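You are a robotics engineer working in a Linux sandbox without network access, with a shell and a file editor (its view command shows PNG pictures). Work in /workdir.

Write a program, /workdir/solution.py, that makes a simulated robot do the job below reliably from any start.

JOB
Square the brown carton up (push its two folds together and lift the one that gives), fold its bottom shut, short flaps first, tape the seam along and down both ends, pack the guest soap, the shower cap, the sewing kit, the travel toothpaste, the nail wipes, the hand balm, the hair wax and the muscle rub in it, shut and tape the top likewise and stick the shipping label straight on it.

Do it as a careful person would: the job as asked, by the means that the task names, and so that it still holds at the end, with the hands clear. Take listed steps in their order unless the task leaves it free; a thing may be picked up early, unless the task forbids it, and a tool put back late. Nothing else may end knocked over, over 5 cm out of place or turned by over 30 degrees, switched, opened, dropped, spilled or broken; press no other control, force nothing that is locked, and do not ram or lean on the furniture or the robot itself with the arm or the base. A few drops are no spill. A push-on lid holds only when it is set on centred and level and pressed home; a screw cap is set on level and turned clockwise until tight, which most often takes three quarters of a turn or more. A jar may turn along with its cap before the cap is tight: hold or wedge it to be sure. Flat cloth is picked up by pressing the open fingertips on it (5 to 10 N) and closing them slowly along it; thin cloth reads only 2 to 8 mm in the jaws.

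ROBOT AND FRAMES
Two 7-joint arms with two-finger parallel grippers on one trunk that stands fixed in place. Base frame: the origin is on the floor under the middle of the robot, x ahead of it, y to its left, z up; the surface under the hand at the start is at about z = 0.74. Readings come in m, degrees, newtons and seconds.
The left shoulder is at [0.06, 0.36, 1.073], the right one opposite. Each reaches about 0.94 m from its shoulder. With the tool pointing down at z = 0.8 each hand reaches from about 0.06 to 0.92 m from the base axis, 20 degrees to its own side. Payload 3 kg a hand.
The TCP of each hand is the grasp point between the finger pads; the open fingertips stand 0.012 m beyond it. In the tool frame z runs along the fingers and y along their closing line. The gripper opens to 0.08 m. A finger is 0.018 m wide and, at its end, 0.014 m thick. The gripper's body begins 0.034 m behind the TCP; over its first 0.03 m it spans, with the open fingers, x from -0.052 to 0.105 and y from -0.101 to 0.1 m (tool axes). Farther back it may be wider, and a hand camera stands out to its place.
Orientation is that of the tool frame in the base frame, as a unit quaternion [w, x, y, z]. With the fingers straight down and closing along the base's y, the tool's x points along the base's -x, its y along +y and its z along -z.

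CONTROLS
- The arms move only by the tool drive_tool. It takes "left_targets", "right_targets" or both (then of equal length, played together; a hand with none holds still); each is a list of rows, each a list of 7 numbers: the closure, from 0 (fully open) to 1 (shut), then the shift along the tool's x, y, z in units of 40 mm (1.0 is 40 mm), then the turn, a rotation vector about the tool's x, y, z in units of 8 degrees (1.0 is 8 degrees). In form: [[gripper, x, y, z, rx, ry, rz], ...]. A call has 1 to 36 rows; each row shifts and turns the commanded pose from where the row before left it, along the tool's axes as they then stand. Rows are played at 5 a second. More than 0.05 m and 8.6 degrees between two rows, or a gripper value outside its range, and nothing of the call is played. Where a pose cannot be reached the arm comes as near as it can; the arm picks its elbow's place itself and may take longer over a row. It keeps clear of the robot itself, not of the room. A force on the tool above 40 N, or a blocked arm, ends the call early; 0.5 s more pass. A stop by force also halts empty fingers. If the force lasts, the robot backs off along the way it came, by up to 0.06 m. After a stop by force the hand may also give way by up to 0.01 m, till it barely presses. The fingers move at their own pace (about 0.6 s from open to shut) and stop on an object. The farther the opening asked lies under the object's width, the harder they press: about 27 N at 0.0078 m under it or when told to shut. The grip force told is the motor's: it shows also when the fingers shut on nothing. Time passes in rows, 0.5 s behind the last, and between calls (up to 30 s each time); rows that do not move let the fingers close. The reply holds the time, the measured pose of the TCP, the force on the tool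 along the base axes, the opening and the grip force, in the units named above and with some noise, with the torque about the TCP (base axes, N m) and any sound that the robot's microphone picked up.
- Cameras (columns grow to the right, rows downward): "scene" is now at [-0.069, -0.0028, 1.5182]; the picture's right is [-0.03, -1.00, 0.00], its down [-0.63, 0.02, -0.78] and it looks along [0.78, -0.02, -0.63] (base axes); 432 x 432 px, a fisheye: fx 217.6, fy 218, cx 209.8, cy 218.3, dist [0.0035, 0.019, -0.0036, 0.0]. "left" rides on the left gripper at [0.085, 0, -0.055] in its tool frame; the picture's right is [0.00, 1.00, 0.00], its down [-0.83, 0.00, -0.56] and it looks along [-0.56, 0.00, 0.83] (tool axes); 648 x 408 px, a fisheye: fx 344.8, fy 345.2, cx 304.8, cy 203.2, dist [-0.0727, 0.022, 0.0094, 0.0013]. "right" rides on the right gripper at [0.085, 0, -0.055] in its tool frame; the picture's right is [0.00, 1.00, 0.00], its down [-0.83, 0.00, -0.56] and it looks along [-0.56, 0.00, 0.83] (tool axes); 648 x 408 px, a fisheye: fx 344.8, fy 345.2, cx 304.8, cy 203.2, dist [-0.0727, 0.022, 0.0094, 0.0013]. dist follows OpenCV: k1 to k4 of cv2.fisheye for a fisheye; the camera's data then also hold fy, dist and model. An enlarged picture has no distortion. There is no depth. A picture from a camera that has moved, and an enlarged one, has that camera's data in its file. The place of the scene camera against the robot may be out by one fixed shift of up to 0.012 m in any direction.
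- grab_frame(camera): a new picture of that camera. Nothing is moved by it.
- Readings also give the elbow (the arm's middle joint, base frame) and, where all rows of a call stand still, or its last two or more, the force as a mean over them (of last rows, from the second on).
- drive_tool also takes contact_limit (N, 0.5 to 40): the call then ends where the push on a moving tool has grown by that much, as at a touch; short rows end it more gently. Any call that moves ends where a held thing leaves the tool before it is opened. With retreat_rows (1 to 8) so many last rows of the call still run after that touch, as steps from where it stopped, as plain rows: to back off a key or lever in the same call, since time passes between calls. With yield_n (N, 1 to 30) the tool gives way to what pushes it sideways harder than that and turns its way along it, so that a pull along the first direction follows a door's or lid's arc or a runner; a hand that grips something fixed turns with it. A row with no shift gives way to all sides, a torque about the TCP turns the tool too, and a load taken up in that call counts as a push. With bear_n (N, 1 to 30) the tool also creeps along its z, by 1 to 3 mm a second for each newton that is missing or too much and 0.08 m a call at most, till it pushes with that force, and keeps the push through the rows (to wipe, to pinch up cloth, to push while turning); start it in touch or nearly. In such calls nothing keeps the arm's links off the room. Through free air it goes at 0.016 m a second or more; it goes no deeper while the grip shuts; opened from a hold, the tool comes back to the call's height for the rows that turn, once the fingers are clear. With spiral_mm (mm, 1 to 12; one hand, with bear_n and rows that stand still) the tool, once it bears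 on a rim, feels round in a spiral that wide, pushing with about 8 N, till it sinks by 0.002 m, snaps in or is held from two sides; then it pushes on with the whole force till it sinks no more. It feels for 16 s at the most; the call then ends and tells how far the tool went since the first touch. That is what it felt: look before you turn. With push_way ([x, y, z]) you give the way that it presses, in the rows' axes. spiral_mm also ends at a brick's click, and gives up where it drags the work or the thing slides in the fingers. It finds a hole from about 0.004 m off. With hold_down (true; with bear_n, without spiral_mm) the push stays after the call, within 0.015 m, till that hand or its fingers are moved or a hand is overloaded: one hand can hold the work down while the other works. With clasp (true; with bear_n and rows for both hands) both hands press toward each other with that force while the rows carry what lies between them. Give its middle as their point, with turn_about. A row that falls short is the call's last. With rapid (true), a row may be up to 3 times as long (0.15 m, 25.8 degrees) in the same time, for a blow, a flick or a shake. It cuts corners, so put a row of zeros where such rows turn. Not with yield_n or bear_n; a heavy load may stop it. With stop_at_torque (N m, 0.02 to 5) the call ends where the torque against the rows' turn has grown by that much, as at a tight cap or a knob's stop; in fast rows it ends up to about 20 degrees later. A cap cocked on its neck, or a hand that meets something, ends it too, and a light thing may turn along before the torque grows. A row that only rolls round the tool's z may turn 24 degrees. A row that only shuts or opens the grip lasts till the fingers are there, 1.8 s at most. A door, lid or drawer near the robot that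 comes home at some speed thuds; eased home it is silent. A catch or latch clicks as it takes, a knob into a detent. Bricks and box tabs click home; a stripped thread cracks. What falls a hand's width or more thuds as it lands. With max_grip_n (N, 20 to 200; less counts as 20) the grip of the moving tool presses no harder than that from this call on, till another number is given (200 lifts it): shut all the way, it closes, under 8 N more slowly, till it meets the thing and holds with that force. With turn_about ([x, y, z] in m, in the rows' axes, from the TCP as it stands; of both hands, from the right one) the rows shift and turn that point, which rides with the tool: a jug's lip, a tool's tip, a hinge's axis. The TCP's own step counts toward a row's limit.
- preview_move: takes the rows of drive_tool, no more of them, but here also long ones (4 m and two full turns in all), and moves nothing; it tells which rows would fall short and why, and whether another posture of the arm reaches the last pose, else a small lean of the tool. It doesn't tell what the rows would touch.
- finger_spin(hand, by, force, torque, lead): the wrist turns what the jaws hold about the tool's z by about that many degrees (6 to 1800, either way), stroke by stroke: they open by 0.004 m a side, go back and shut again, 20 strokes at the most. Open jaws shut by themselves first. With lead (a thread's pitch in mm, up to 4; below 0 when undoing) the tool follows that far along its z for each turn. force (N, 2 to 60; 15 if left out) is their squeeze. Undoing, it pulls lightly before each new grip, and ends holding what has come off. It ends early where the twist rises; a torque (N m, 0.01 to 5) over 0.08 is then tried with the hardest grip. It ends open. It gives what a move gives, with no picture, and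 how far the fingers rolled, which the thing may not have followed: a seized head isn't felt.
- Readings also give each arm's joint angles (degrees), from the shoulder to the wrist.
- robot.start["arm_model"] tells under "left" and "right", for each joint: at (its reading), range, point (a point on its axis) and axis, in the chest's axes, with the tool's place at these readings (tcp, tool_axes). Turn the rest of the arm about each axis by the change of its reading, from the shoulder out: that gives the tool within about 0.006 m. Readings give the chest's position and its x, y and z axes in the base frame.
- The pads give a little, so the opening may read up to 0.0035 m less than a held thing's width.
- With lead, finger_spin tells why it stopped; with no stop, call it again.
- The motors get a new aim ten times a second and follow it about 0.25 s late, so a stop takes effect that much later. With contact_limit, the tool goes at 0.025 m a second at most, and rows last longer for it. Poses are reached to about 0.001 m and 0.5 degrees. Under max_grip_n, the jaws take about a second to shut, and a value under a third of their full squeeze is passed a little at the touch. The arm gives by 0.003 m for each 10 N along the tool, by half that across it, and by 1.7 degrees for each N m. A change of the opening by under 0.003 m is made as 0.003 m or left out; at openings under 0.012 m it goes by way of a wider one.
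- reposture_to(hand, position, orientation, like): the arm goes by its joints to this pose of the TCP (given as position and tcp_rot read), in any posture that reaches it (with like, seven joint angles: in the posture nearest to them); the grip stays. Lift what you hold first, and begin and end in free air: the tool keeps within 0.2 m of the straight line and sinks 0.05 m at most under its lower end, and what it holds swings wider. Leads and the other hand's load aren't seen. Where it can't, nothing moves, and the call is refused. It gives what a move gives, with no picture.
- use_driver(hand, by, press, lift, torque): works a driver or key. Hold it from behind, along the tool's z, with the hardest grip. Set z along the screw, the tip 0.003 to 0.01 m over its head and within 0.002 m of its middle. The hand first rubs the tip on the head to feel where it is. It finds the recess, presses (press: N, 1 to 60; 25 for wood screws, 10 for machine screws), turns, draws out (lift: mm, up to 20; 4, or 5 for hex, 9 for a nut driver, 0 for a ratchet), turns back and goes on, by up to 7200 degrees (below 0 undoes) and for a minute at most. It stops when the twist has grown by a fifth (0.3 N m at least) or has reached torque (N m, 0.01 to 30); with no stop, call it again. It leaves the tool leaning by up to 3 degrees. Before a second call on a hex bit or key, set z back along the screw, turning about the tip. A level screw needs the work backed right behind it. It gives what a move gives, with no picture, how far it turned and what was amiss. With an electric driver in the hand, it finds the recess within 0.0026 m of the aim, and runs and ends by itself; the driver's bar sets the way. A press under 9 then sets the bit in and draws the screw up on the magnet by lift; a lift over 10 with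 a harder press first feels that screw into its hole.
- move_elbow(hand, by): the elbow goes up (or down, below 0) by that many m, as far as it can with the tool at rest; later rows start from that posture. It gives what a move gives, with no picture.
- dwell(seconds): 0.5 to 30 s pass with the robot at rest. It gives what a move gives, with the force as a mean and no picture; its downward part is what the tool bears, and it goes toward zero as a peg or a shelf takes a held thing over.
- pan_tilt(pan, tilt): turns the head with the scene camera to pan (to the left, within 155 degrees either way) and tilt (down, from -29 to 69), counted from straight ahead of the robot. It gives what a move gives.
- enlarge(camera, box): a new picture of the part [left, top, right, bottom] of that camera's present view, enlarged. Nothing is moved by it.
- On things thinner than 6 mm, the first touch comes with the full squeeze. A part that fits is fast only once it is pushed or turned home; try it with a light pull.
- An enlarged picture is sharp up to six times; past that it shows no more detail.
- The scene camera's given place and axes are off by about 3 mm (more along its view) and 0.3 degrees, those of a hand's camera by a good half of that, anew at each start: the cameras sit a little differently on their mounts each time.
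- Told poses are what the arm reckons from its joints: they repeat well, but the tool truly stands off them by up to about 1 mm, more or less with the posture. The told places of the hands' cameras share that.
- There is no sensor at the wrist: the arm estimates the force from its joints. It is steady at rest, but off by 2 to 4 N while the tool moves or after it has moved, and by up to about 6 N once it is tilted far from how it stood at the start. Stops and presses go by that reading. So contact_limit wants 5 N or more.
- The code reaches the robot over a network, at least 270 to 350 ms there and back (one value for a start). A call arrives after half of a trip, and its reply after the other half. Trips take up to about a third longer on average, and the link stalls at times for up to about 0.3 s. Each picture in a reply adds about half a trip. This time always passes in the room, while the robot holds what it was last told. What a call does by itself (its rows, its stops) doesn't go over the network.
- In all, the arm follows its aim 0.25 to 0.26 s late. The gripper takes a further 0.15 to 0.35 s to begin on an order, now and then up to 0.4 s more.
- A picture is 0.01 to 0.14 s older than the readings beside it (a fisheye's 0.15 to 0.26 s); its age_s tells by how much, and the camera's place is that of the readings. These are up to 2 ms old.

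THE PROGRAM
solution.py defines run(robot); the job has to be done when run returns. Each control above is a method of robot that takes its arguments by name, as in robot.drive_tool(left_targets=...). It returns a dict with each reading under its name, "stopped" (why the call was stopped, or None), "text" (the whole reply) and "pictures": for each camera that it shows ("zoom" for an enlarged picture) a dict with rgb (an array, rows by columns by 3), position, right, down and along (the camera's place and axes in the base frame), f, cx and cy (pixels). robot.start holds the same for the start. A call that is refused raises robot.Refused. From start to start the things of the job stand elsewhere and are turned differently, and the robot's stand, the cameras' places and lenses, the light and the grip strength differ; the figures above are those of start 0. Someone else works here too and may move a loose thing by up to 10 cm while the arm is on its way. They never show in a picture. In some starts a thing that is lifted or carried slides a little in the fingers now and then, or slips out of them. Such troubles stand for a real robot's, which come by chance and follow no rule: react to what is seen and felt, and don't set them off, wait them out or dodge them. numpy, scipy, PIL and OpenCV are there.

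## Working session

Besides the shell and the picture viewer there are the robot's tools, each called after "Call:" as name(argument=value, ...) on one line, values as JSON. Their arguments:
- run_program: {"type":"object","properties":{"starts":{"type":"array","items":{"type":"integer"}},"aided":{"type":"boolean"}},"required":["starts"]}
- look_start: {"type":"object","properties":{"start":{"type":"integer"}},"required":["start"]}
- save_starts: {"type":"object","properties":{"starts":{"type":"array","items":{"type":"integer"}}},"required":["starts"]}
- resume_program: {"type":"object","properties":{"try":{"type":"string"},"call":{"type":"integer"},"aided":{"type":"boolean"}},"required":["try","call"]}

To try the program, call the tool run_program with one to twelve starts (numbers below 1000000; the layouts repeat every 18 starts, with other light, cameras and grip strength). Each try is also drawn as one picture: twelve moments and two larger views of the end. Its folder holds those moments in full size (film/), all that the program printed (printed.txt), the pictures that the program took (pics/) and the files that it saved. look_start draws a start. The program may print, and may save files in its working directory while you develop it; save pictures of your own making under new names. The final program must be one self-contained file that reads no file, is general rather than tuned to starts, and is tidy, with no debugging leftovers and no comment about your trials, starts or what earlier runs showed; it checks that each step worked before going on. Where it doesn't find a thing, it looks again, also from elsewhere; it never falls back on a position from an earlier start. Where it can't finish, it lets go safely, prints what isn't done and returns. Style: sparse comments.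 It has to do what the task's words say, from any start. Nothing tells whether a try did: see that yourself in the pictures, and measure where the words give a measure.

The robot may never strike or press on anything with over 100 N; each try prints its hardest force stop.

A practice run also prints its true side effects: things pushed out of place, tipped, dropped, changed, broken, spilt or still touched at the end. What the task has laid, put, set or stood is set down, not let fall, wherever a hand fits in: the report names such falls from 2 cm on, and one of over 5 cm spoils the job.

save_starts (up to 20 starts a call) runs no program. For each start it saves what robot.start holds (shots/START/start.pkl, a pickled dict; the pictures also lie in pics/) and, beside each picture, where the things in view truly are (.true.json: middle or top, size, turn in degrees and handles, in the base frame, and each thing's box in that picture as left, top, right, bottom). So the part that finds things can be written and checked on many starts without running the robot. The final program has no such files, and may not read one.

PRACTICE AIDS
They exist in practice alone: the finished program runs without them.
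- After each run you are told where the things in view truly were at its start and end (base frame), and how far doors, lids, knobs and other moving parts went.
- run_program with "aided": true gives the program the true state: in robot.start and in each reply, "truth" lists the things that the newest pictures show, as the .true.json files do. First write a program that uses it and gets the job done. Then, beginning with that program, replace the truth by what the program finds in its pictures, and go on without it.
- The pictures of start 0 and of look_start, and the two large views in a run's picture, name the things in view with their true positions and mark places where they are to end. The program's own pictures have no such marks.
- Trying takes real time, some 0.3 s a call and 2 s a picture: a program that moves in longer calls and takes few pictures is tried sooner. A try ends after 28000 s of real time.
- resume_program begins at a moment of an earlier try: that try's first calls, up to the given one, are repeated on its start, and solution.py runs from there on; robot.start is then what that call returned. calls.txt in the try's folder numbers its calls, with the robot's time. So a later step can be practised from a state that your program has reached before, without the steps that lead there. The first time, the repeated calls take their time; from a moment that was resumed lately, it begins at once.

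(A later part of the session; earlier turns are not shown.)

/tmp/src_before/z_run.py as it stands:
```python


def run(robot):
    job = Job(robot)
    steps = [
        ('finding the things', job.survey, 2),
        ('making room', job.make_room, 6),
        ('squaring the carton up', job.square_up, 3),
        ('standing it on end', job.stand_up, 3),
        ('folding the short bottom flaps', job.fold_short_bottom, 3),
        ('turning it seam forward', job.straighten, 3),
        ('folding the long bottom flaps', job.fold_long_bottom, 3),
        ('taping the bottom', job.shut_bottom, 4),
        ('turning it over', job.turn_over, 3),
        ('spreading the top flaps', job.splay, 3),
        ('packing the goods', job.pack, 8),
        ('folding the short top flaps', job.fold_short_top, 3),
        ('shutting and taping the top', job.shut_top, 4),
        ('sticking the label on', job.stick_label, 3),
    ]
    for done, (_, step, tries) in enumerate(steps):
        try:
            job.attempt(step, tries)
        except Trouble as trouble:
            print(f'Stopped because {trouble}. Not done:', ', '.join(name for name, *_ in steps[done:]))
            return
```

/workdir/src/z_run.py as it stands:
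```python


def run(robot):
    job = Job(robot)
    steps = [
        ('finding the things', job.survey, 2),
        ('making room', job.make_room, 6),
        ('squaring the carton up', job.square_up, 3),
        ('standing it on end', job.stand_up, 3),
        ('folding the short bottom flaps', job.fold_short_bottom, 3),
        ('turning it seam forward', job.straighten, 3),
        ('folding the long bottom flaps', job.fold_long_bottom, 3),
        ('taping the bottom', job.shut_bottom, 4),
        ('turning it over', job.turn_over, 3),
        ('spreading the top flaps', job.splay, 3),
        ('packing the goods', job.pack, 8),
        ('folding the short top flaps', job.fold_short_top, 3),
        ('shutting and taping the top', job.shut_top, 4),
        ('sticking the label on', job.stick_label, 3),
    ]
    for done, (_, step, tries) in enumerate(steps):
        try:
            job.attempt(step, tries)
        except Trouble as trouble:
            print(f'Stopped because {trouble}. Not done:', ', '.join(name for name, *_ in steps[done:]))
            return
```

```bash
cd /workdir; cat src/h_job.py src/z_run.py | head -420
```

```text
# ---------------------------------------------------------------- the job

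def within(frame, poses):
    return {hand: frame @ np.array(path) for hand, path in poses.items()}


def through(poses):
    return {hand: [pair[hand] for pair in poses] for hand in SIDE}


def require(condition, trouble):
    if not condition:
        raise Trouble(trouble)


class Job:
    def __init__(self, robot):
        self.arms = Arms(robot)
        self.table = self.clutter = self.spot = self.gun = self.gun_home = self.label = None
        self.tube, self.angle = None, 0
        self.carton, self.height, self.flaps = None, TALL, np.zeros(4)
        self.goods, self.unpacked = [], list(GOODS)
        self.held = self.last = None
        self.effort = 0

    def let_go(self):
        """Sets down what a hand still holds, where it came from, and lifts both hands clear."""
        arms = self.arms
        arms.sync(*SIDE)
        if self.held:
            (hand, home), self.held = self.held, None
            if arms.width(hand) > .015:
                with suppress(Trouble):
                    arms.travel(self.carry_height(), **{hand: raised(home, .02)})
                    arms.go(**{hand: raised(home, .001)}, speed=.03)
        for hand in SIDE:
            if arms.opening[hand] < arms.width(hand) - .002:
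                with suppress(Trouble):
                    arms.jaws(hand, min(arms.width(hand) + .015, .08))
        for step in (lambda T, side: (0, .03 * side * (T[2, 2] > -.5), .01),
                     lambda T, side: (0, 0, max(0, 1.02 - T[2, 3])),
                     lambda T, side: (-.06 * (T[0, 3] > .64), .04 * side, .01)):
            with suppress(Trouble):
                arms.move_by(**{hand: step(arms.aim[hand], side) for hand, side in SIDE.items()})

    def look_again(self):
        if self.spot is None:
            return
        self.look_around()
        if self.carton is None:
            self.look_at_tube()
        else:
            self.look_at_carton(self.carton, self.flaps, (0, 0, 0, 0), (60, 60, -75, -75), (88, 88, 40, 40))

    def attempt(self, step, tries):
        for done in range(tries):
            try:
                if done:
                    self.look_again()
                return step()
            except Trouble:
                self.let_go()
                if done + 1 == tries:
                    raise

    # ------------------------------------------------------------ looking

    def fixtures(self):
        return [part for pose, shape in ((self.gun, GUN), (self.label, FEEDER)) if pose is not None for part in placed(pose, shape)]

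    def loose(self, but=None):
        return [part for good in self.goods if good is not but for part in good.shape()]

    def card(self):
        if self.carton is None:
            return placed(self.tube, tube_shape(self.angle if self.angle > 6 else 0))
        return placed(self.carton, carton_shape(self.height, self.flaps))

    def overviews(self):
        """Pictures of the whole table, each time from elsewhere."""
        for x, aside in ((.66, 0), (.6, -.08), (.64, .07)):
            views = []
            self.arms.opening.update(left=.08, right=.08)
            for y in ((.33, -.18), (.08, -.48)):
                self.arms.travel(1.05, **{hand: tool((x, y[i] + aside, 1.11), 0, -12) for i, hand in enumerate(SIDE)})
                views += [self.arms.view(hand) for hand in SIDE]
            yield views

    def survey(self):
        for views in self.overviews():
            self.table = find_table(views)
            self.gun, self.label = find_gun(views, self.table), find_label(views, self.table)
            tube = find_tube(views, self.table, self.fixtures())
            if tube and self.gun is not None and self.label is not None:
                self.tube, self.angle = tube
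                if self.see_goods(views):
                    break
        else:
            raise Trouble('not all things of the job were found')
        self.clutter = find_clutter(views, self.table, self.fixtures() + self.card() + self.loose())
        x = max(.645, Plan.POINTS[self.table][:, 0].min() + .1)
        self.spot = flat(x, max(0, self.gun[1, 3] + .34), -280 * (x - .645))

    def see_goods(self, views):
        handle = apply(self.gun, block((-.17, 0), (-.045, .01), (0, .055)))
        unmarked = {self.last.name: Plan.grown(self.clutter, .015) == 0} if self.last else None
        self.goods = find_goods(views, self.table, self.fixtures() + self.card() + [handle], self.unpacked, unmarked)
        return len(self.goods) == len(self.unpacked)

    def look_around(self):
        """Finds the gun, the label and the goods anew. The good last handled may be hidden by the open carton."""
        for views in self.overviews():
            gun, label = find_gun(views, self.table, self.gun), find_label(views, self.table)
            self.gun, self.label = self.gun if gun is None else gun, self.label if label is None else label
            if self.see_goods(views):
                return
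        missing = set(self.unpacked) - {good.name for good in self.goods}
        require(self.height == TOP and self.last and missing == {self.last.name}, 'one of the goods is lost')

    def close_views(self):
        """Pictures of the carton's place from the front corners, each time from elsewhere."""
        x, y = self.spot[:2, 3]
        height = 1.12 if self.height > TOP else 1.05
        for back, aside in ((.13, .22), (.17, .16), (.08, .27)):
            self.arms.opening.update(left=0, right=0)
            self.arms.travel(height - .06, **both(lambda side: tool((x - back, y + side * aside, height))))
            for hand in SIDE:
                if self.arms.wound(hand) > 15:
                    self.arms.unwind(hand)
            yield [self.arms.view(hand) for hand in SIDE]

    def look_at_tube(self):
        for views in self.close_views():
            if found := find_tube(views, self.table, self.fixtures() + self.loose()):
                self.tube, self.angle = found
                return
        raise Trouble('the carton does not lie where it should')

    def look_at_carton(self, expected, *flaps):
        for views in self.close_views():
            if found := find_carton(views, self.table, self.fixtures() + self.loose(), self.height, expected, flaps):
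                self.carton, self.flaps = found
                return views
        raise Trouble('the carton does not stand as it should')

    # ------------------------------------------------------------ goods

    def obstacles(self, parts):
        return Obstacles(np.maximum(Plan.heights(self.fixtures() + parts), self.clutter))

    def carry_height(self):
        return .88 if self.carton is None else .96

    def flat_spot(self):
        return flat(self.spot[0, 3], self.spot[1, 3] + .036, 0)

    def lane(self):
        """The part of the table that the carton, the hands and the gun need."""
        room = [block((-.3, x), (-.3, y), [1]) for x, y in ((.105, .245), (.135, .155), (.275, .05))]
        parts = placed(flat(*self.spot[:2, 3], 0), room) + [apply(self.gun, block((-.2, .05), (-.14, .11), [1]))]
        if self.carton is None:
            parts += [np.vstack(placed(self.tube, tube_shape(0)) + placed(self.flat_spot(), tube_shape(0)))]
        return Plan.grown(Plan.heights(parts), .008) > 0

    def open_carton(self):
        return placed(raised(self.spot, TOP), carton_shape(TOP, (0, 0, -78, -78)))

    def get_ready(self, hand, effort):
        """Parks the other hand, and unwinds this one's arm if need be. The effort spent on the goods has a limit."""
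        self.effort += effort
        require(self.effort < 50, 'the goods cannot be brought into the carton')
        arms = self.arms
        other, = set(SIDE) - {hand}
        parked = tool((.5, .45 * SIDE[other], 1.05))
        if apart(arms.aim[other], parked)[0] > .02:
            arms.travel(self.carry_height(), **{other: parked})
        if arms.wound(hand) > 45:
            arms.travel(self.carry_height(), **{hand: tool((.5, .25 * SIDE[hand], 1.08))})
            arms.unwind(hand)

    def approach(self, good, hand, pose, opening):
        """Brings the hand over the good, has a close look, and goes down to `pose` in the good's frame."""
        arms = self.arms
        self.get_ready(hand, 1)
        arms.opening[hand] = max(opening, .04)
        arms.travel(self.carry_height(), **{hand: raised(good.pose @ pose, .06)})
        evidence = good_evidence([arms.view(hand)], self.table, self.fixtures() + self.card() + self.loose(good))
        seen, fit = evidence.locate(good.shape(np.eye(4)), *good.pose[:2, 3], [yaw_of(good.pose)], .004)
        if good.round:
            seen[:3, :3] = good.pose[:3, :3]
        distance, angle = apart(seen, good.pose)
        require(fit > .2 and distance < .012 and angle < 15, f'the {good.name} is not where it was')
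        good.pose, arms.opening[hand] = seen, opening
        arms.go(**{hand: [raised(seen @ pose, z) for z in (.06, .03)]}, speed=.06)
        arms.go(**{hand: seen @ pose}, contact_limit=12)

    def take(self, good, grip):
        self.last = good
        self.approach(good, grip.hand, grip.pose, grip.opening)
        width = self.arms.jaws(grip.hand, 0)
        require(min(good.size) - .005 < width < grip.opening - .003, f'the {good.name} is not well gripped')
        self.held = grip.hand, good.pose @ grip.pose

    def draw_near(self, candidates):
        for good in candidates:
            if plan := pull(good, self.obstacles(self.card() + self.loose(good))):
                hand, press, path = plan
                move = inverse(good.pose) @ path
                self.approach(good, hand, raised(press, .004), 0)
                self.arms.go(**{hand: good.pose @ raised(press, -.003)}, speed=.02)
                self.arms.go(**{hand: good.pose @ move @ raised(press, -.003)}, speed=.04, spin=15)
                self.arms.move_by(**{hand: (0, 0, .06)})
                good.pose = good.pose @ move[-1]
                return True

    def carry(self, good, grip, goal):
        """Brings the held good over the goal, no higher than it takes to clear what stands on the way."""
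        arms, hand = self.arms, grip.hand
        ground = TABLE + np.maximum(Plan.grown(self.obstacles(self.card() + self.loose(good)).heights, .03), .03)
        body = np.vstack([hand_points(grip.width), *good.shape(inverse(grip.pose))])
        path = np.array(sweep(hand, arms.aim[hand], goal, 17))
        levels = [T[2, 3] + (Plan.at(ground, apply(T, body)) - apply(T, body)[:, 2]).max() + .02 for T in path]
        path[:, 2, 3] = np.minimum(maximum_filter1d(levels, 3), self.carry_height())
        arms.go(**{hand: path[0]})
        arms.go(**{hand: path[1:]}, rest=1)
        arms.sync(hand, share=.3)

    def release(self, good, grip, slack):
        width = self.arms.width(grip.hand)
        require(width > .015, f'the {good.name} slipped out')
        self.arms.jaws(grip.hand, min(width + slack, .08))
        self.held = self.last = None
        self.arms.move_by(**{grip.hand: (0, 0, self.carry_height() - self.arms.aim[grip.hand][2, 3])})

    def set_aside(self, candidates, shunned=False):
        """Moves one of these goods to a free place."""
        later = self.obstacles(self.open_carton())
        allowed = (Plan.depth(self.table) > .025) & ~(self.lane() | shunned)
        for good in candidates:
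            now = self.obstacles(self.card() + self.loose(good))
            plans = [(*free_place(good, grip, now, later, allowed), grip) for grip in grips(good, now, False)[:4]]
            cost, place, grip = min(plans, key=lambda plan: plan[0] + plan[2].cost, default=(np.inf, None, None))
            if cost < np.inf:
                self.take(good, grip)
                self.carry(good, grip, place @ grip.pose)
                self.arms.go(**{grip.hand: raised(place @ grip.pose, .02)}, speed=.12)
                self.arms.go(**{grip.hand: raised(place @ grip.pose, .001)}, speed=.03)
                self.release(good, grip, grip.opening - grip.width)
                good.pose = place
                return True

    def make_room(self):
        """Clears the carton's lane of goods, and slides the flat carton to its spot."""
        later = self.obstacles(self.open_carton())
        for _ in range(3 * len(GOODS)):
            lane = self.lane()
            awkward = [good for good in self.goods if Plan.at(lane, good.shape()[0]).any() or not grips(good, later, True)]
            awkward.sort(key=lambda good: good.pose[0, 3])
            if self.set_aside(awkward):
                continue
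            distance, angle = apart(self.tube, self.flat_spot())
            if self.angle < 12 and (distance > .012 or angle > 4):
                self.slide_flat()
            elif not self.draw_near(awkward):
                require(not any(Plan.at(lane, good.shape()[0]).any() for good in self.goods), 'goods stay in the way')
                return
        raise Trouble('the goods stay in the way')

    def put_in(self, good, grip):
        x, y, behind = BERTHS[good.name]
        heading = 180 if x < 0 else 0
        berth = self.carton @ shift(x, y, LONG_CREASE + CARD - .034) @ turn('z', heading) @ tool((-behind, 0, 0))
        self.take(good, grip)
        self.carry(good, grip, berth)
        self.arms.go(**{grip.hand: raised(berth, .075)}, speed=.12)
        try:
            self.arms.go(**{grip.hand: berth}, contact_limit=12)
        except Trouble:
            require(self.arms.pose(grip.hand)[2, 3] < berth[2, 3] + .024, f'the {good.name} does not go in')
        self.release(good, grip, .012)
        self.goods.remove(good)
        self.unpacked.remove(good.name)

    def put_next_in(self):
        """Packs the next good, or else moves it or a neighbour so that it can be taken."""
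        good = self.goods[0]
        if ways := grips(good, self.obstacles(self.card() + self.loose(good)), True):
            self.put_in(good, ways[0])
            return True
        distances = {other: apart(other.pose, good.pose)[0] for other in self.goods[1:]}
        near = sorted((other for other in distances if distances[other] < .14), key=distances.get)
        own, round_it = (Plan.around(*good.pose[:2, 3], radius) for radius in (.02, .14))
        return self.set_aside([good], own) or self.set_aside(near, round_it) or self.draw_near([good])

    def push_carton(self, y):
        """Pushes the open carton sideways, with two fingers against the inside of a long wall."""
        hand = 'left' if y > self.carton[1, 3] else 'right'
        side, goal = SIDE[hand], flat(self.spot[0, 3], y, yaw_of(self.spot), self.carton[2, 3])
        inside, against = (tool((0, side * (WIDE / 2 - HALF_FINGER - gap), LONG_CREASE - .008), -90 * side) for gap in (.015, 0))
        self.get_ready(hand, 5)
        self.arms.opening[hand] = .08
        self.arms.travel(self.carry_height(), **{hand: raised(self.carton @ inside, .055)})
        self.arms.go(**{hand: self.carton @ inside}, contact_limit=10)
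        self.arms.go(**{hand: [self.carton @ against, goal @ against, goal @ inside]}, speed=.06)
        self.arms.move_by(**{hand: (0, 0, .12)})
        self.look_at_carton(goal, self.flaps)
        self.look_around()

    def pack(self):
        """A good that the carton hides or hems in is fetched while the carton is pushed out of the way."""
        later, middle = self.obstacles(self.open_carton()), self.spot[1, 3]
        for _ in range(2 * len(GOODS)):
            lost = len(self.goods) < len(self.unpacked)
            if abs(self.carton[1, 3] - middle) > .05:
                if lost:
                    print(f'The {self.last.name} is not on the table; it may have fallen into the carton.')
                    self.unpacked, self.last = [good.name for good in self.goods], None
                hemmed = [good for good in self.goods if not grips(good, later, True)]
                if not (self.set_aside(hemmed) or self.draw_near(hemmed)):
                    self.push_carton(middle)
            elif not self.unpacked:
                return self.look_at_carton(self.carton, self.flaps)
            elif lost or not self.put_next_in():
                stray = self.last if lost else self.goods[0]
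                self.push_carton(middle + (.14 if stray.pose[1, 3] < middle else -.14))
        raise Trouble('the goods cannot be taken')

    # ------------------------------------------------------------ the carton

    def slide_flat(self):
        def pressing(pose, z):
            return within(pose, {'left': fingertip((-.02, .05, z), 0, 15, 1), 'right': fingertip((0, -.2, z), -90)})
        goal = self.flat_spot()
        self.arms.opening.update(left=.04, right=.04)
        self.arms.travel(.9, **pressing(self.tube, .025))
        self.arms.go(**pressing(self.tube, .0055), speed=.03, rest=1)
        self.arms.go(**through([pressing(blend(self.tube, goal, share), .0055) for share in (.5, 1)]), speed=.08, spin=15, rest=1)
        self.arms.go(**pressing(goal, .03))
        self.look_at_tube()

    def pop_open(self):
        """Pushes the folds together, anew if the left one rides up the fingers, and lifts the right one."""
        def squeeze(*steps):
            arms.go(**within(self.tube, through([squeezing(*step) for step in steps])), speed=.03, rest=1)
            return arms.squeeze()
        arms, first = self.arms, self.angle if self.angle > 6 else 2.3
        arms.travel(.9, **within(raised(self.tube, .025), squeezing(first, -.006)))
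        for _ in range(3):
            squeeze((first, -.006))
            more = np.clip((34 - squeeze((first, .016))) / 2000, 0, .006)
            if fold_height(arms.view('left'), arms.pose('left')) < .0075:
                break
        lifting = (2.3, .016 + more), (6, .015 + more), (10, .013 + more), (15, .01), (20, .007), (30, .004), (35, .003)
        if squeeze(*(step for step in lifting if step[0] >= first)) < 11:
            return True
        squeeze((20, .004), (4, .006))

    def bend_open(self):
        """Bends the carton well past square, for its creases spring back."""
        arms, tube = self.arms, self.tube
        arms.opening.update(left=.06, right=.06)
        try:
            if self.pop_open():
                arms.go(**within(tube, through([bending(angle) for angle in np.linspace(35, 137, 21)])), speed=.06, rest=2)
                back = [bending(130), bending(120), bending(110, 90), bending(100, 90), bending(90, 82)]
                arms.go(**within(tube, through(back)), speed=.06)
        finally:
            arms.move_by(left=(0, .03, .015), right=(0, -.03, .015))

    def bend_on(self):
        """Bends a carton further that has sprung back to half open."""
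        def bend(angles):
            return within(self.tube, through([bending_on(angle) for angle in angles]))
        arms, clear = self.arms, bending_on(self.angle, .016)
        arms.opening.update(left=.06, right=.06)
        arms.travel(1, **within(raised(self.tube, .04), clear))
        try:
            arms.go(**within(self.tube, clear), speed=.06)
            arms.go(**bend(np.linspace(self.angle, 137, 22)), speed=.05, rest=2)
            arms.go(**bend(np.linspace(130, 70, 11)), speed=.06)
        finally:
            arms.move_by(left=(0, .03, .015), right=(0, -.03, .015))

    def square_up(self):
        for _ in range(6):
            distance, angle = apart(self.tube, self.flat_spot())
            if self.angle > 68:
                return
            if self.angle < 12 and (distance > .012 or angle > 4):
                self.slide_flat()
            else:
                (self.bend_open if self.angle < 35 else self.bend_on)()
                self.look_at_tube()
        raise Trouble('the carton does not open')

    def clasp(self, path, hold, half):
        """Takes the carton between both hands at `hold`, and carries its middle along the path."""
        def at(middle, squeeze=.007):
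            return clasping(middle @ hold, half - squeeze)
        arms, (start, *between, end) = self.arms, path
        arms.opening.update(left=.04, right=.04)
        arms.go(**at(raised(start, .05), -.045))
        arms.go(**at(start, -.012), speed=.1)
        arms.go(**at(start), speed=.03, rest=2)
        require(arms.squeeze() > 5, 'the carton is not between the hands')
        arms.go(**through([at(middle) for middle in between]), speed=.08, spin=22, rest=1)
        arms.go(**at(raised(end, .001)), speed=.02, rest=2)
        arms.go(**at(raised(end, .001), -.02), speed=.08)

    def tip_over(self, start, hold, half, end, lift):
        """Tips the carton, whose middle is at `start`, forward by a quarter turn to stand at `end`."""
        def at(share, z):
            middle = blend(start, end, share)
            return raised(middle, z - middle[2, 3]) @ turn('y', 90 * share)
        first, last = start[2, 3], end[2, 3]
        steps = (0, first), (0, first + .03), (.17, lift), (.5, lift + .005), (.8, lift), (1, last + .015), (1, last)
        self.clasp([at(*step) for step in steps], hold, half)
```

```bash
cd /workdir; cat src/h_job.py src/z_run.py | tail -n +421
```

```text
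    def recentre(self):
        """Brings the carton back to its spot if it was pushed off it, unless spread flaps cover its sides."""
        goal = raised(self.spot, self.height)
        distance, angle = apart(self.carton, goal)
        if (distance > .015 or angle > 7) and min(self.flaps) > -10:
            self.clasp([self.carton, raised(self.carton, .006), raised(goal, .006), goal], shift(0, 0, .03), FLANK)
            self.arms.move_by(left=(0, .04, .1), right=(0, -.04, .1))
            self.look_at_carton(goal, self.flaps)

    def stand_up(self):
        middle = self.tube @ shift(0, -(WIDE / 2 + .028) * cos(self.angle), FLANK)
        end = flat(self.spot[0, 3] + .02, self.spot[1, 3], 0, TABLE + TALL)
        self.tip_over(middle, shift(0, 0, .028) @ turn('y', -30), END, end, .9)
        self.arms.move_by(left=(0, .02, .1), right=(0, -.02, .1))
        self.look_at_carton(end @ turn('z', 90), np.zeros(4))

    def straighten(self):
        """Turns and shifts the carton to its spot by a pinch on a long flap."""
        goal = raised(self.spot, self.height)
        pinch = tool((0, FLANK - CARD / 2, TALL - .015), 180)
        for _ in range(4):
            distance, angle = apart(self.carton, goal)
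            if distance < .012 and angle < 3:
                return
            self.arms.opening['left'] = .04
            self.arms.travel(goal[2, 3] + .17, left=raised(self.carton @ pinch, .04))
            self.arms.go(left=self.carton @ pinch, speed=.08)
            self.arms.jaws('left', 0)
            self.arms.go(left=[raised(blend(self.carton, goal, share), .002) @ pinch for share in np.linspace(0, 1, 7)], speed=.1, spin=30)
            self.arms.go(left=goal @ pinch, speed=.02)
            self.arms.jaws('left', .04)
            self.arms.move_by(left=(0, 0, .05))
            self.look_at_carton(goal, self.flaps)
        raise Trouble('the carton cannot be turned')

    def fold_short_bottom(self):
        def tuck(angles, gap=0.):
            return within(self.carton, both(lambda side: [tucking_across(side, angle, gap) for angle in angles]))
        self.arms.opening.update(left=.08, right=.08)
        self.arms.travel(1.05, **within(raised(self.carton, .04), both(lambda side: tucking_across(side, 0, .025))))
        self.arms.go(**tuck([0], .015))
        self.arms.go(**tuck(np.linspace(0, 150, 13)), speed=.05, rest=2)
        self.arms.go(**tuck(np.linspace(150, 60, 7)), speed=.08)
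        self.arms.move_by(left=(0, .03, .09), right=(0, -.03, .09))
        self.look_at_carton(self.carton, (85, 85, 0, 0))
        require(min(self.flaps[:2]) > 45, 'the short bottom flaps are not folded')

    def fold_long_bottom(self):
        def fold(angles, gap=0.):
            return within(self.carton, both(lambda side: [folding(side, angle, gap) for angle in angles]))
        arms = self.arms
        arms.opening.update(left=.06, right=.06)
        arms.travel(1.05, **within(raised(self.carton, .04), both(lambda side: folding(side, 0, .035))))
        arms.go(**fold([0], .012))
        arms.go(**fold(np.linspace(0, 90, 10)), speed=.05, rest=1)
        arms.go(**fold(np.linspace(80, 30, 5)), speed=.08)
        arms.move_by(left=(0, .03, .05), right=(0, -.03, .05))
        self.look_at_carton(self.carton, (90, 90, 45, 45))
        require(min(self.flaps[2:]) > 25, 'the long bottom flaps are not folded')

    def shut_bottom(self):
        arms = self.arms
        self.recentre()
        arms.opening['left'] = .07
        arms.travel(1.02, left=self.carton @ straddling(.08))
        arms.go(left=self.carton @ straddling(.029), speed=.08, rest=1)
        for gap, opening, speed in ((.009, .058, .05), (-.009, .05, .03)):
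            arms.opening['left'] = opening
            arms.go(left=self.carton @ straddling(gap), speed=speed)
        self.tape(BOTTOM_TAIL)

    def turn_over(self):
        middle = self.carton
        on_end, upright = (flat(*self.spot[:2, 3], 0, TABLE + z) for z in (END, TOP))
        self.tip_over(middle, shift(0, 0, .015) @ turn('y', -55), FLANK, on_end, .92)
        self.tip_over(on_end, shift(-.04, 0, 0) @ turn('y', -90), FLANK, upright, .92)
        self.arms.move_by(left=(0, .04, .1), right=(0, -.04, .1))
        self.height = TOP
        self.look_at_carton(upright, np.zeros(4))
        self.straighten()

    def splay(self):
        def push(angles, gap=0.):
            return within(self.carton, both(lambda side: [splaying(side, angle, gap) for angle in angles]))
        arms = self.arms
        arms.opening.update(left=.06, right=.06)
        arms.travel(.98, **within(raised(self.carton, .06), both(lambda side: splaying(side, 0, .016))))
        arms.go(**push([0], .016), speed=.1)
        arms.go(**push(np.linspace(0, -145, 13)), speed=.06, rest=2)
        arms.go(**push(np.linspace(-145, -30, 7)), speed=.1)
        arms.move_by(left=(0, 0, .08), right=(0, 0, .08))
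        self.look_at_carton(self.carton, (0, 0, -78, -78))
        require(max(self.flaps[2:]) < -60, 'the long top flaps are not spread')

    def fold_short_top(self):
        def tuck(angles, gap=0.):
            return within(self.carton, both(lambda side: [tucking(side, angle, gap) for angle in angles]))
        arms = self.arms
        arms.opening.update(left=.08, right=0)
        arms.travel(.98, **both(lambda side: shift(0, .05 * side, .07) @ self.carton @ tucking(side, 0, .012)))
        arms.go(**within(raised(self.carton, .06), both(lambda side: tucking(side, 0, .012))))
        arms.go(**tuck([0], .012), speed=.1)
        arms.go(**tuck(np.linspace(0, 112, 9)), speed=.06, rest=2)
        arms.go(**tuck(np.linspace(112, 40, 7)), speed=.1)
        arms.move_by(left=(0, 0, .07), right=(0, 0, .07))
        arms.move_by(left=(0, .12, 0), right=(0, -.12, 0))
        self.look_at_carton(self.carton, (55, 55, *self.flaps[2:]))
        require(min(self.flaps[:2]) > 35, 'the short top flaps are not folded')

    def shut_top(self):
        def shove(side, angles, gap=0.):
            return [carton @ shoving(side, angle, gap, .06 if side < 0 else 0) for angle in angles]
        self.recentre()
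        arms, carton = self.arms, self.carton
        left, right = np.where(self.flaps[2:] < -10, -78, 0)
        arms.opening.update(left=0, right=.05)
        arms.travel(.98, left=carton @ palming(.14), right=shift(0, -.03, .08) @ shove(-1, [right], .02)[0])
        arms.go(right=shove(-1, [right], .02), speed=.1)
        if right < 0:
            arms.go([carton @ palming(gap) for gap in (.05, .01, -.005)], speed=.05, rest=1)
        arms.go(right=shove(-1, np.linspace(right, 62, 13)), speed=.08, rest=1)
        arms.go(carton @ palming(.1 if right < 0 else .14), speed=.08)
        arms.opening['left'] = .05
        arms.go(shift(0, .03, .1) @ shove(1, [left], .02)[0], shove(-1, (70, 80, 88)), speed=.1)
        arms.go(shove(1, [left], .02), shove(-1, [90], -.002), speed=.1, rest=1)
        arms.go(shove(1, np.linspace(left, 80, 14)), speed=.08, rest=2)
        arms.go(shove(1, np.linspace(70, -20, 6)) + [shift(0, .02, .05) @ shove(1, [-20])[0]], speed=.1)
        arms.opening['left'] = .058
        arms.travel(0, left=raised(carton @ straddling(.012, 0), .05))
        arms.go(carton @ straddling(.012, 0), speed=.1)
        arms.go([carton @ straddling(0, angle) for angle in np.linspace(0, 80, 7)], speed=.06)
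        arms.go(carton @ straddling(-.009), speed=.03, rest=1)
        arms.move_by(right=(0, -.08, .08))
        self.tape(TOP_TAIL)

    # ------------------------------------------------------------ tape

    def gun_grip(self):
        """The grip on the gun's handle, tilted no more than it takes to keep the hand off the label's feeder."""
        feeder = Obstacles(Plan.heights(placed(self.label, FEEDER)))
        handle = shift(0, -.0175, .03)
        for tilt in range(0, 13, 2):
            grip = raised(self.gun, .0003 * tilt) @ handle @ turn('x', -tilt) @ inverse(handle) @ GUN_GRIP
            if feeder.cost('right', np.array([grip, grip @ turn('z', -8)]), .055).max() < np.inf:
                break
        return grip, tilt

    def look_at_gun(self):
        """Tells whether it lies where it was thought to."""
        self.arms.opening['right'] = .055
        self.arms.travel(.92, right=self.gun @ shift(-.04, 0, .16) @ GUN_GRIP)
        found = find_gun([self.arms.view('right')], self.table, self.gun)
        require(found is not None, 'the tape gun is not where it was')
        (distance, angle), self.gun = apart(found, self.gun), found
        return distance < .02 and angle < 12

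    def take_gun(self):
        arms = self.arms
        for back in (0, .004, .008, .012):
            if not self.look_at_gun():
                continue
            grip, tilt = self.gun_grip()
            beside = shift(-(back + .0005 * tilt) * self.gun[:3, 0]) @ grip @ turn('z', -8)
            arms.travel(0, right=raised(beside, .05))
            try:
                arms.go(right=beside, contact_limit=12)
                arms.go(right=grip, speed=.04, rest=1)
                require(.018 < arms.jaws('right', 0) < .034, 'the tape gun is not well gripped')
                self.gun_home = self.gun if self.gun_home is None else self.gun_home
                arms.go(right=[raised(grip, .1), self.over_gun()], speed=.15)
                self.held = 'right', grip
                return
            except Trouble:
                arms.jaws('right', .055)
        raise Trouble('the tape gun cannot be taken')

    def over_gun(self):
        return shift(.7, self.gun[1, 3], max(.94, self.carton[2, 3] + .12)) @ GUN_GRIP

    def put_gun_back(self):
        arms = self.arms
        if not self.held:
            self.take_gun()
        require(arms.width('right') > .015, 'the tape gun slipped out')
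        self.gun = self.gun_home
        grip, tilt = self.gun_grip()
        home = raised(grip, .002 + .06 * sin(tilt))
        x, y, z = (inverse(self.carton) @ arms.aim['right'] @ ROLLER)[:3, 3]
        if abs(y) < .15:
            x, tilt = (x + .015, 0) if x > 0 else (x - .03, 40)
            off, up = (self.carton @ shift(0, y, 0) @ rolling(x, height, tilt) @ inverse(ROLLER) for height in (z + .005, TOP + .04))
            arms.go(right=off, speed=.15, spin=20)
            arms.go(right=[up, shift(0, -.14, 0) @ up, self.over_gun()])
        arms.travel(.88, right=raised(home, .03))
        arms.go(right=home, speed=.03, rest=1)
        arms.jaws('right', .055)
        self.held = None
        arms.go(right=[home @ turn('z', -8), raised(home, .15) @ turn('z', -8)], speed=.15, spin=20)
        require(self.look_at_gun(), 'the tape gun is not back in its place')
        self.gun_home = None

    def tape(self, tail):
        """The left hand already holds both long flaps down; a stop of the right one eases that push."""
        arms = self.arms
        push = arms.now['left_force'][2]
        self.take_gun()
        if (lost := push - arms.now['left_force'][2]) > 5:
            arms.move_by(speed=.02, left=(0, 0, -lost * GIVE))
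        try:
            self.roll_tape(tail)
        finally:
            self.attempt(self.put_gun_back, 4)
        arms.move_by(left=(0, .02, .06))
        self.look_at_carton(self.carton, np.full(4, 90))
        require(min(self.flaps) > 70, 'the tape does not hold the flaps')

    def roll_tape(self, tail):
        """Up the far end, along the seam and down the near end, where the blade cuts it."""
        arms, roller = self.arms, ROLLER.copy()
        far, near, top, low = END + ROLLER_RADIUS, -END - ROLLER_RADIUS, TOP + ROLLER_RADIUS, TOP - tail

        def holding(x, z, tilt):
            return self.carton @ rolling(x, z, tilt) @ inverse(roller)

        def roll(*points, speed=.03, **options):
            """Tells whether tape was heard coming off the roll."""
            before = arms.sounds.count('rip')
            arms.go(right=[holding(*point) for point in points], speed=speed, **options)
            return arms.sounds.count('rip') > before

        def lag(normal):
            return self.carton[:3, :3] @ normal @ ((arms.pose('right') - arms.aim['right']) @ roller)[:3, 3]

        def correct(direction, by):
            roller[:3, 3] += self.carton[:3, :3] @ direction @ arms.aim['right'][:3, :3] * by

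        def bear(point, normal, preload):
            """From free air on, corrects the roller's place in the hand until the carton holds it back by the preload."""
            idle = lag(normal)
            for _ in range(6):
                roll(point, speed=.02, rest=1)
                missing = preload - lag(normal) + idle
                if abs(missing) < .0008:
                    return
                correct(normal, np.clip(1.2 * missing, -.006, .006))
            require(abs(missing) < .002, 'the tape gun does not meet the carton')

        def roll_on_end(clear, pressed, heights, tilt, preload):
            """If no tape runs on the last stretch, the gun has swung in the jaws, and the seam is sought to either side."""
            for failures, aside in enumerate(np.diff((0, .018, .009, 0, -.009, .027, 0))):
                roll((clear, heights[0], tilt), speed=.1, rest=1)
                bear((pressed, heights[0], tilt), (np.sign(clear), 0, 0), preload + .0003 * failures)
                if [roll((pressed, z, tilt), speed=.02, rest=1) for z in heights[1:]][-1]:
                    return
                roll((clear, heights[-1], tilt))
                correct((0, -1, 0), aside)
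            raise Trouble('the tape does not stick to an end of the carton')

        above = holding(far + .013, TOP + .028, 0)
        arms.go(right=[shift(0, -.15, 0) @ above, above], rest=1)
        arms.sync('right', share=.5)
        arms.sounds.clear()
        roll_on_end(far + .013, far - .015, (low, low + .018), 0, .01)
        whole = roll((far - .015, TOP - .006, 0), (far - .012, top, 0), (END - .006, top + .004, 0), (END - .014, top + .004, 0), speed=.02, rest=1)
        bear((END - .014, top - .005, 0), (0, 0, 1), .0042)
        roll((END - .04, top - .005, 0))
        arms.go([self.carton @ straddling(.014), self.carton @ steadying(.012)], rest=2)
        arms.sync('left')
        arms.go(self.carton @ steadying(-.0065), speed=.03)
        whole &= roll((0, top - .005, 5), (.005 - END, top - .005, 10), speed=.04)
        roll((-.006 - END, top + .002, 30), (near - .004, TOP + .004, 55), spin=20, rest=2)
        tilt = np.clip(55 + WRIST_LIMIT - arms.joint('right', 5), 50, 70)
        roll((near - .005, TOP - .006, tilt), spin=20)
        roll_on_end(near - .005, near + .007, (TOP - .013, low + .022, low + .004), tilt, np.interp(tilt, (60, 70), (.004, .0035)))
        whole &= 'snap' not in arms.sounds
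        roll((near - .008, low + .004, tilt), (near - .008, low + .008, 40), spin=18)
        for deeper in np.arange(0, .015, .002):
            roll((near + deeper, low + .008, 40), rest=2)
            if 'snap' in arms.sounds:
                break
        require(whole, 'the tape does not lie in one piece')

    # ------------------------------------------------------------ the label

    def take_label(self):
        """The hand tilts and rolls by way of poses that keep the wrist within its range."""
        arms = self.arms
        arms.opening['right'] = .06
        arms.travel(.98, left=tool((.55, .35, 1)), right=self.label @ tool((-.05, 0, LABEL_HEIGHT + .14), 0, 14))
        found = find_label([arms.view('right')], self.table)
        require(found is not None, 'the label is not where it was')
        self.label = found
        lifted = found @ shift(-.03, 0, .12) @ pinching(0)
        point, heading = lifted[:3, 3], yaw_of(found) + 25
        tilting = [tool((.6, -.4, 1.02), -70), tool((.65, point[1], 1), heading, 30, 90), tool(point, heading, 56, 90), lifted]
        arms.travel(0, right=tilting[0])
        arms.go(right=tilting[1:] + [raised(found @ pinching(.05), .07)])
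        arms.go(right=found @ pinching(.04), speed=.1, rest=1)
        arms.go(right=found @ pinching(0), speed=.04)
        with suppress(Trouble):
            arms.jaws('right', 0)
        arms.go(right=[found @ shift(-.01, 0, .02) @ pinching(0), lifted], speed=.05)
        arms.go(right=tilting[2::-1], speed=.15)

    def lay_label(self):
        """The left hand pins the label's far end while the right one lets go of the near end."""
        def lay(*steps, **options):
            arms.go(right=[carton @ laying(*step) for step in steps], **options)

        def pin(gap):
            return carton @ LABEL_PLACE @ pinning(.042, .027, gap, 43)

        arms, carton, upright = self.arms, self.carton, tool((.6, -.3, 1.02), 150)
        self.take_label()
        arms.travel(0, right=upright)
        lay((35, -.011, .14), rest=1)
        arms.opening['left'] = .052
        arms.travel(0, left=shift(0, .1, 0) @ pin(.05))
        lay((35, -.011, .085), (35, -.014, .072), (42, -.026, .056), (50, -.035, .038), (58, -.038, .022), speed=.04, spin=15)
        arms.go(pin(.012), speed=.1)
        arms.go(pin(-.006), speed=.03, rest=1)
        arms.jaws('right', .012)
        lay((58, -.044, .021), (58, -.056, .021), (58, -.064, .022), (58, -.08, .025), speed=.02)
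        arms.go(right=[carton @ laying(58, -.1, .08), shift(0, -.2, .06) @ carton @ laying(58, -.1, .08), upright])
        arms.go(pin(.012), speed=.03)
        arms.go([pin(.04), shift(0, .1, 0) @ pin(.1)])

    def label_on_carton(self):
        views = self.look_at_carton(self.carton, self.flaps)
        return find_stuck_label(views, self.carton @ LABEL_PLACE)

    def stick_label(self):
        arms = self.arms
        if self.label_on_carton() is None:
            self.lay_label()
        label = self.label_on_carton()
        require(label is not None, 'the label is not on the carton')
        arms.opening['left'] = .052
        arms.travel(.95, left=label @ pinning(.038, -.005, .025, 20))
        for x in (.038, 0, -.038):
            for gap, rest in ((.008, 1), (-.004, 1), (.012, 0)):
                arms.go(label @ pinning(x, -.005, gap, 20), speed=.03, rest=rest)
        arms.move_by(left=(0, .1, .1))
        label = self.label_on_carton()
        require(label is not None, 'the label has come off')
        if (askew := apart(label, self.carton)[1]) > 10:
            print(f'The label sticks {askew:.0f} degrees askew.')


def run(robot):
    job = Job(robot)
    steps = [
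        ('finding the things', job.survey, 2),
        ('making room', job.make_room, 6),
        ('squaring the carton up', job.square_up, 3),
        ('standing it on end', job.stand_up, 3),
        ('folding the short bottom flaps', job.fold_short_bottom, 3),
        ('turning it seam forward', job.straighten, 3),
        ('folding the long bottom flaps', job.fold_long_bottom, 3),
        ('taping the bottom', job.shut_bottom, 4),
        ('turning it over', job.turn_over, 3),
        ('spreading the top flaps', job.splay, 3),
        ('packing the goods', job.pack, 8),
        ('folding the short top flaps', job.fold_short_top, 3),
        ('shutting and taping the top', job.shut_top, 4),
        ('sticking the label on', job.stick_label, 3),
    ]
    for done, (_, step, tries) in enumerate(steps):
        try:
            job.attempt(step, tries)
        except Trouble as trouble:
            print(f'Stopped because {trouble}. Not done:', ', '.join(name for name, *_ in steps[done:]))
            return
```

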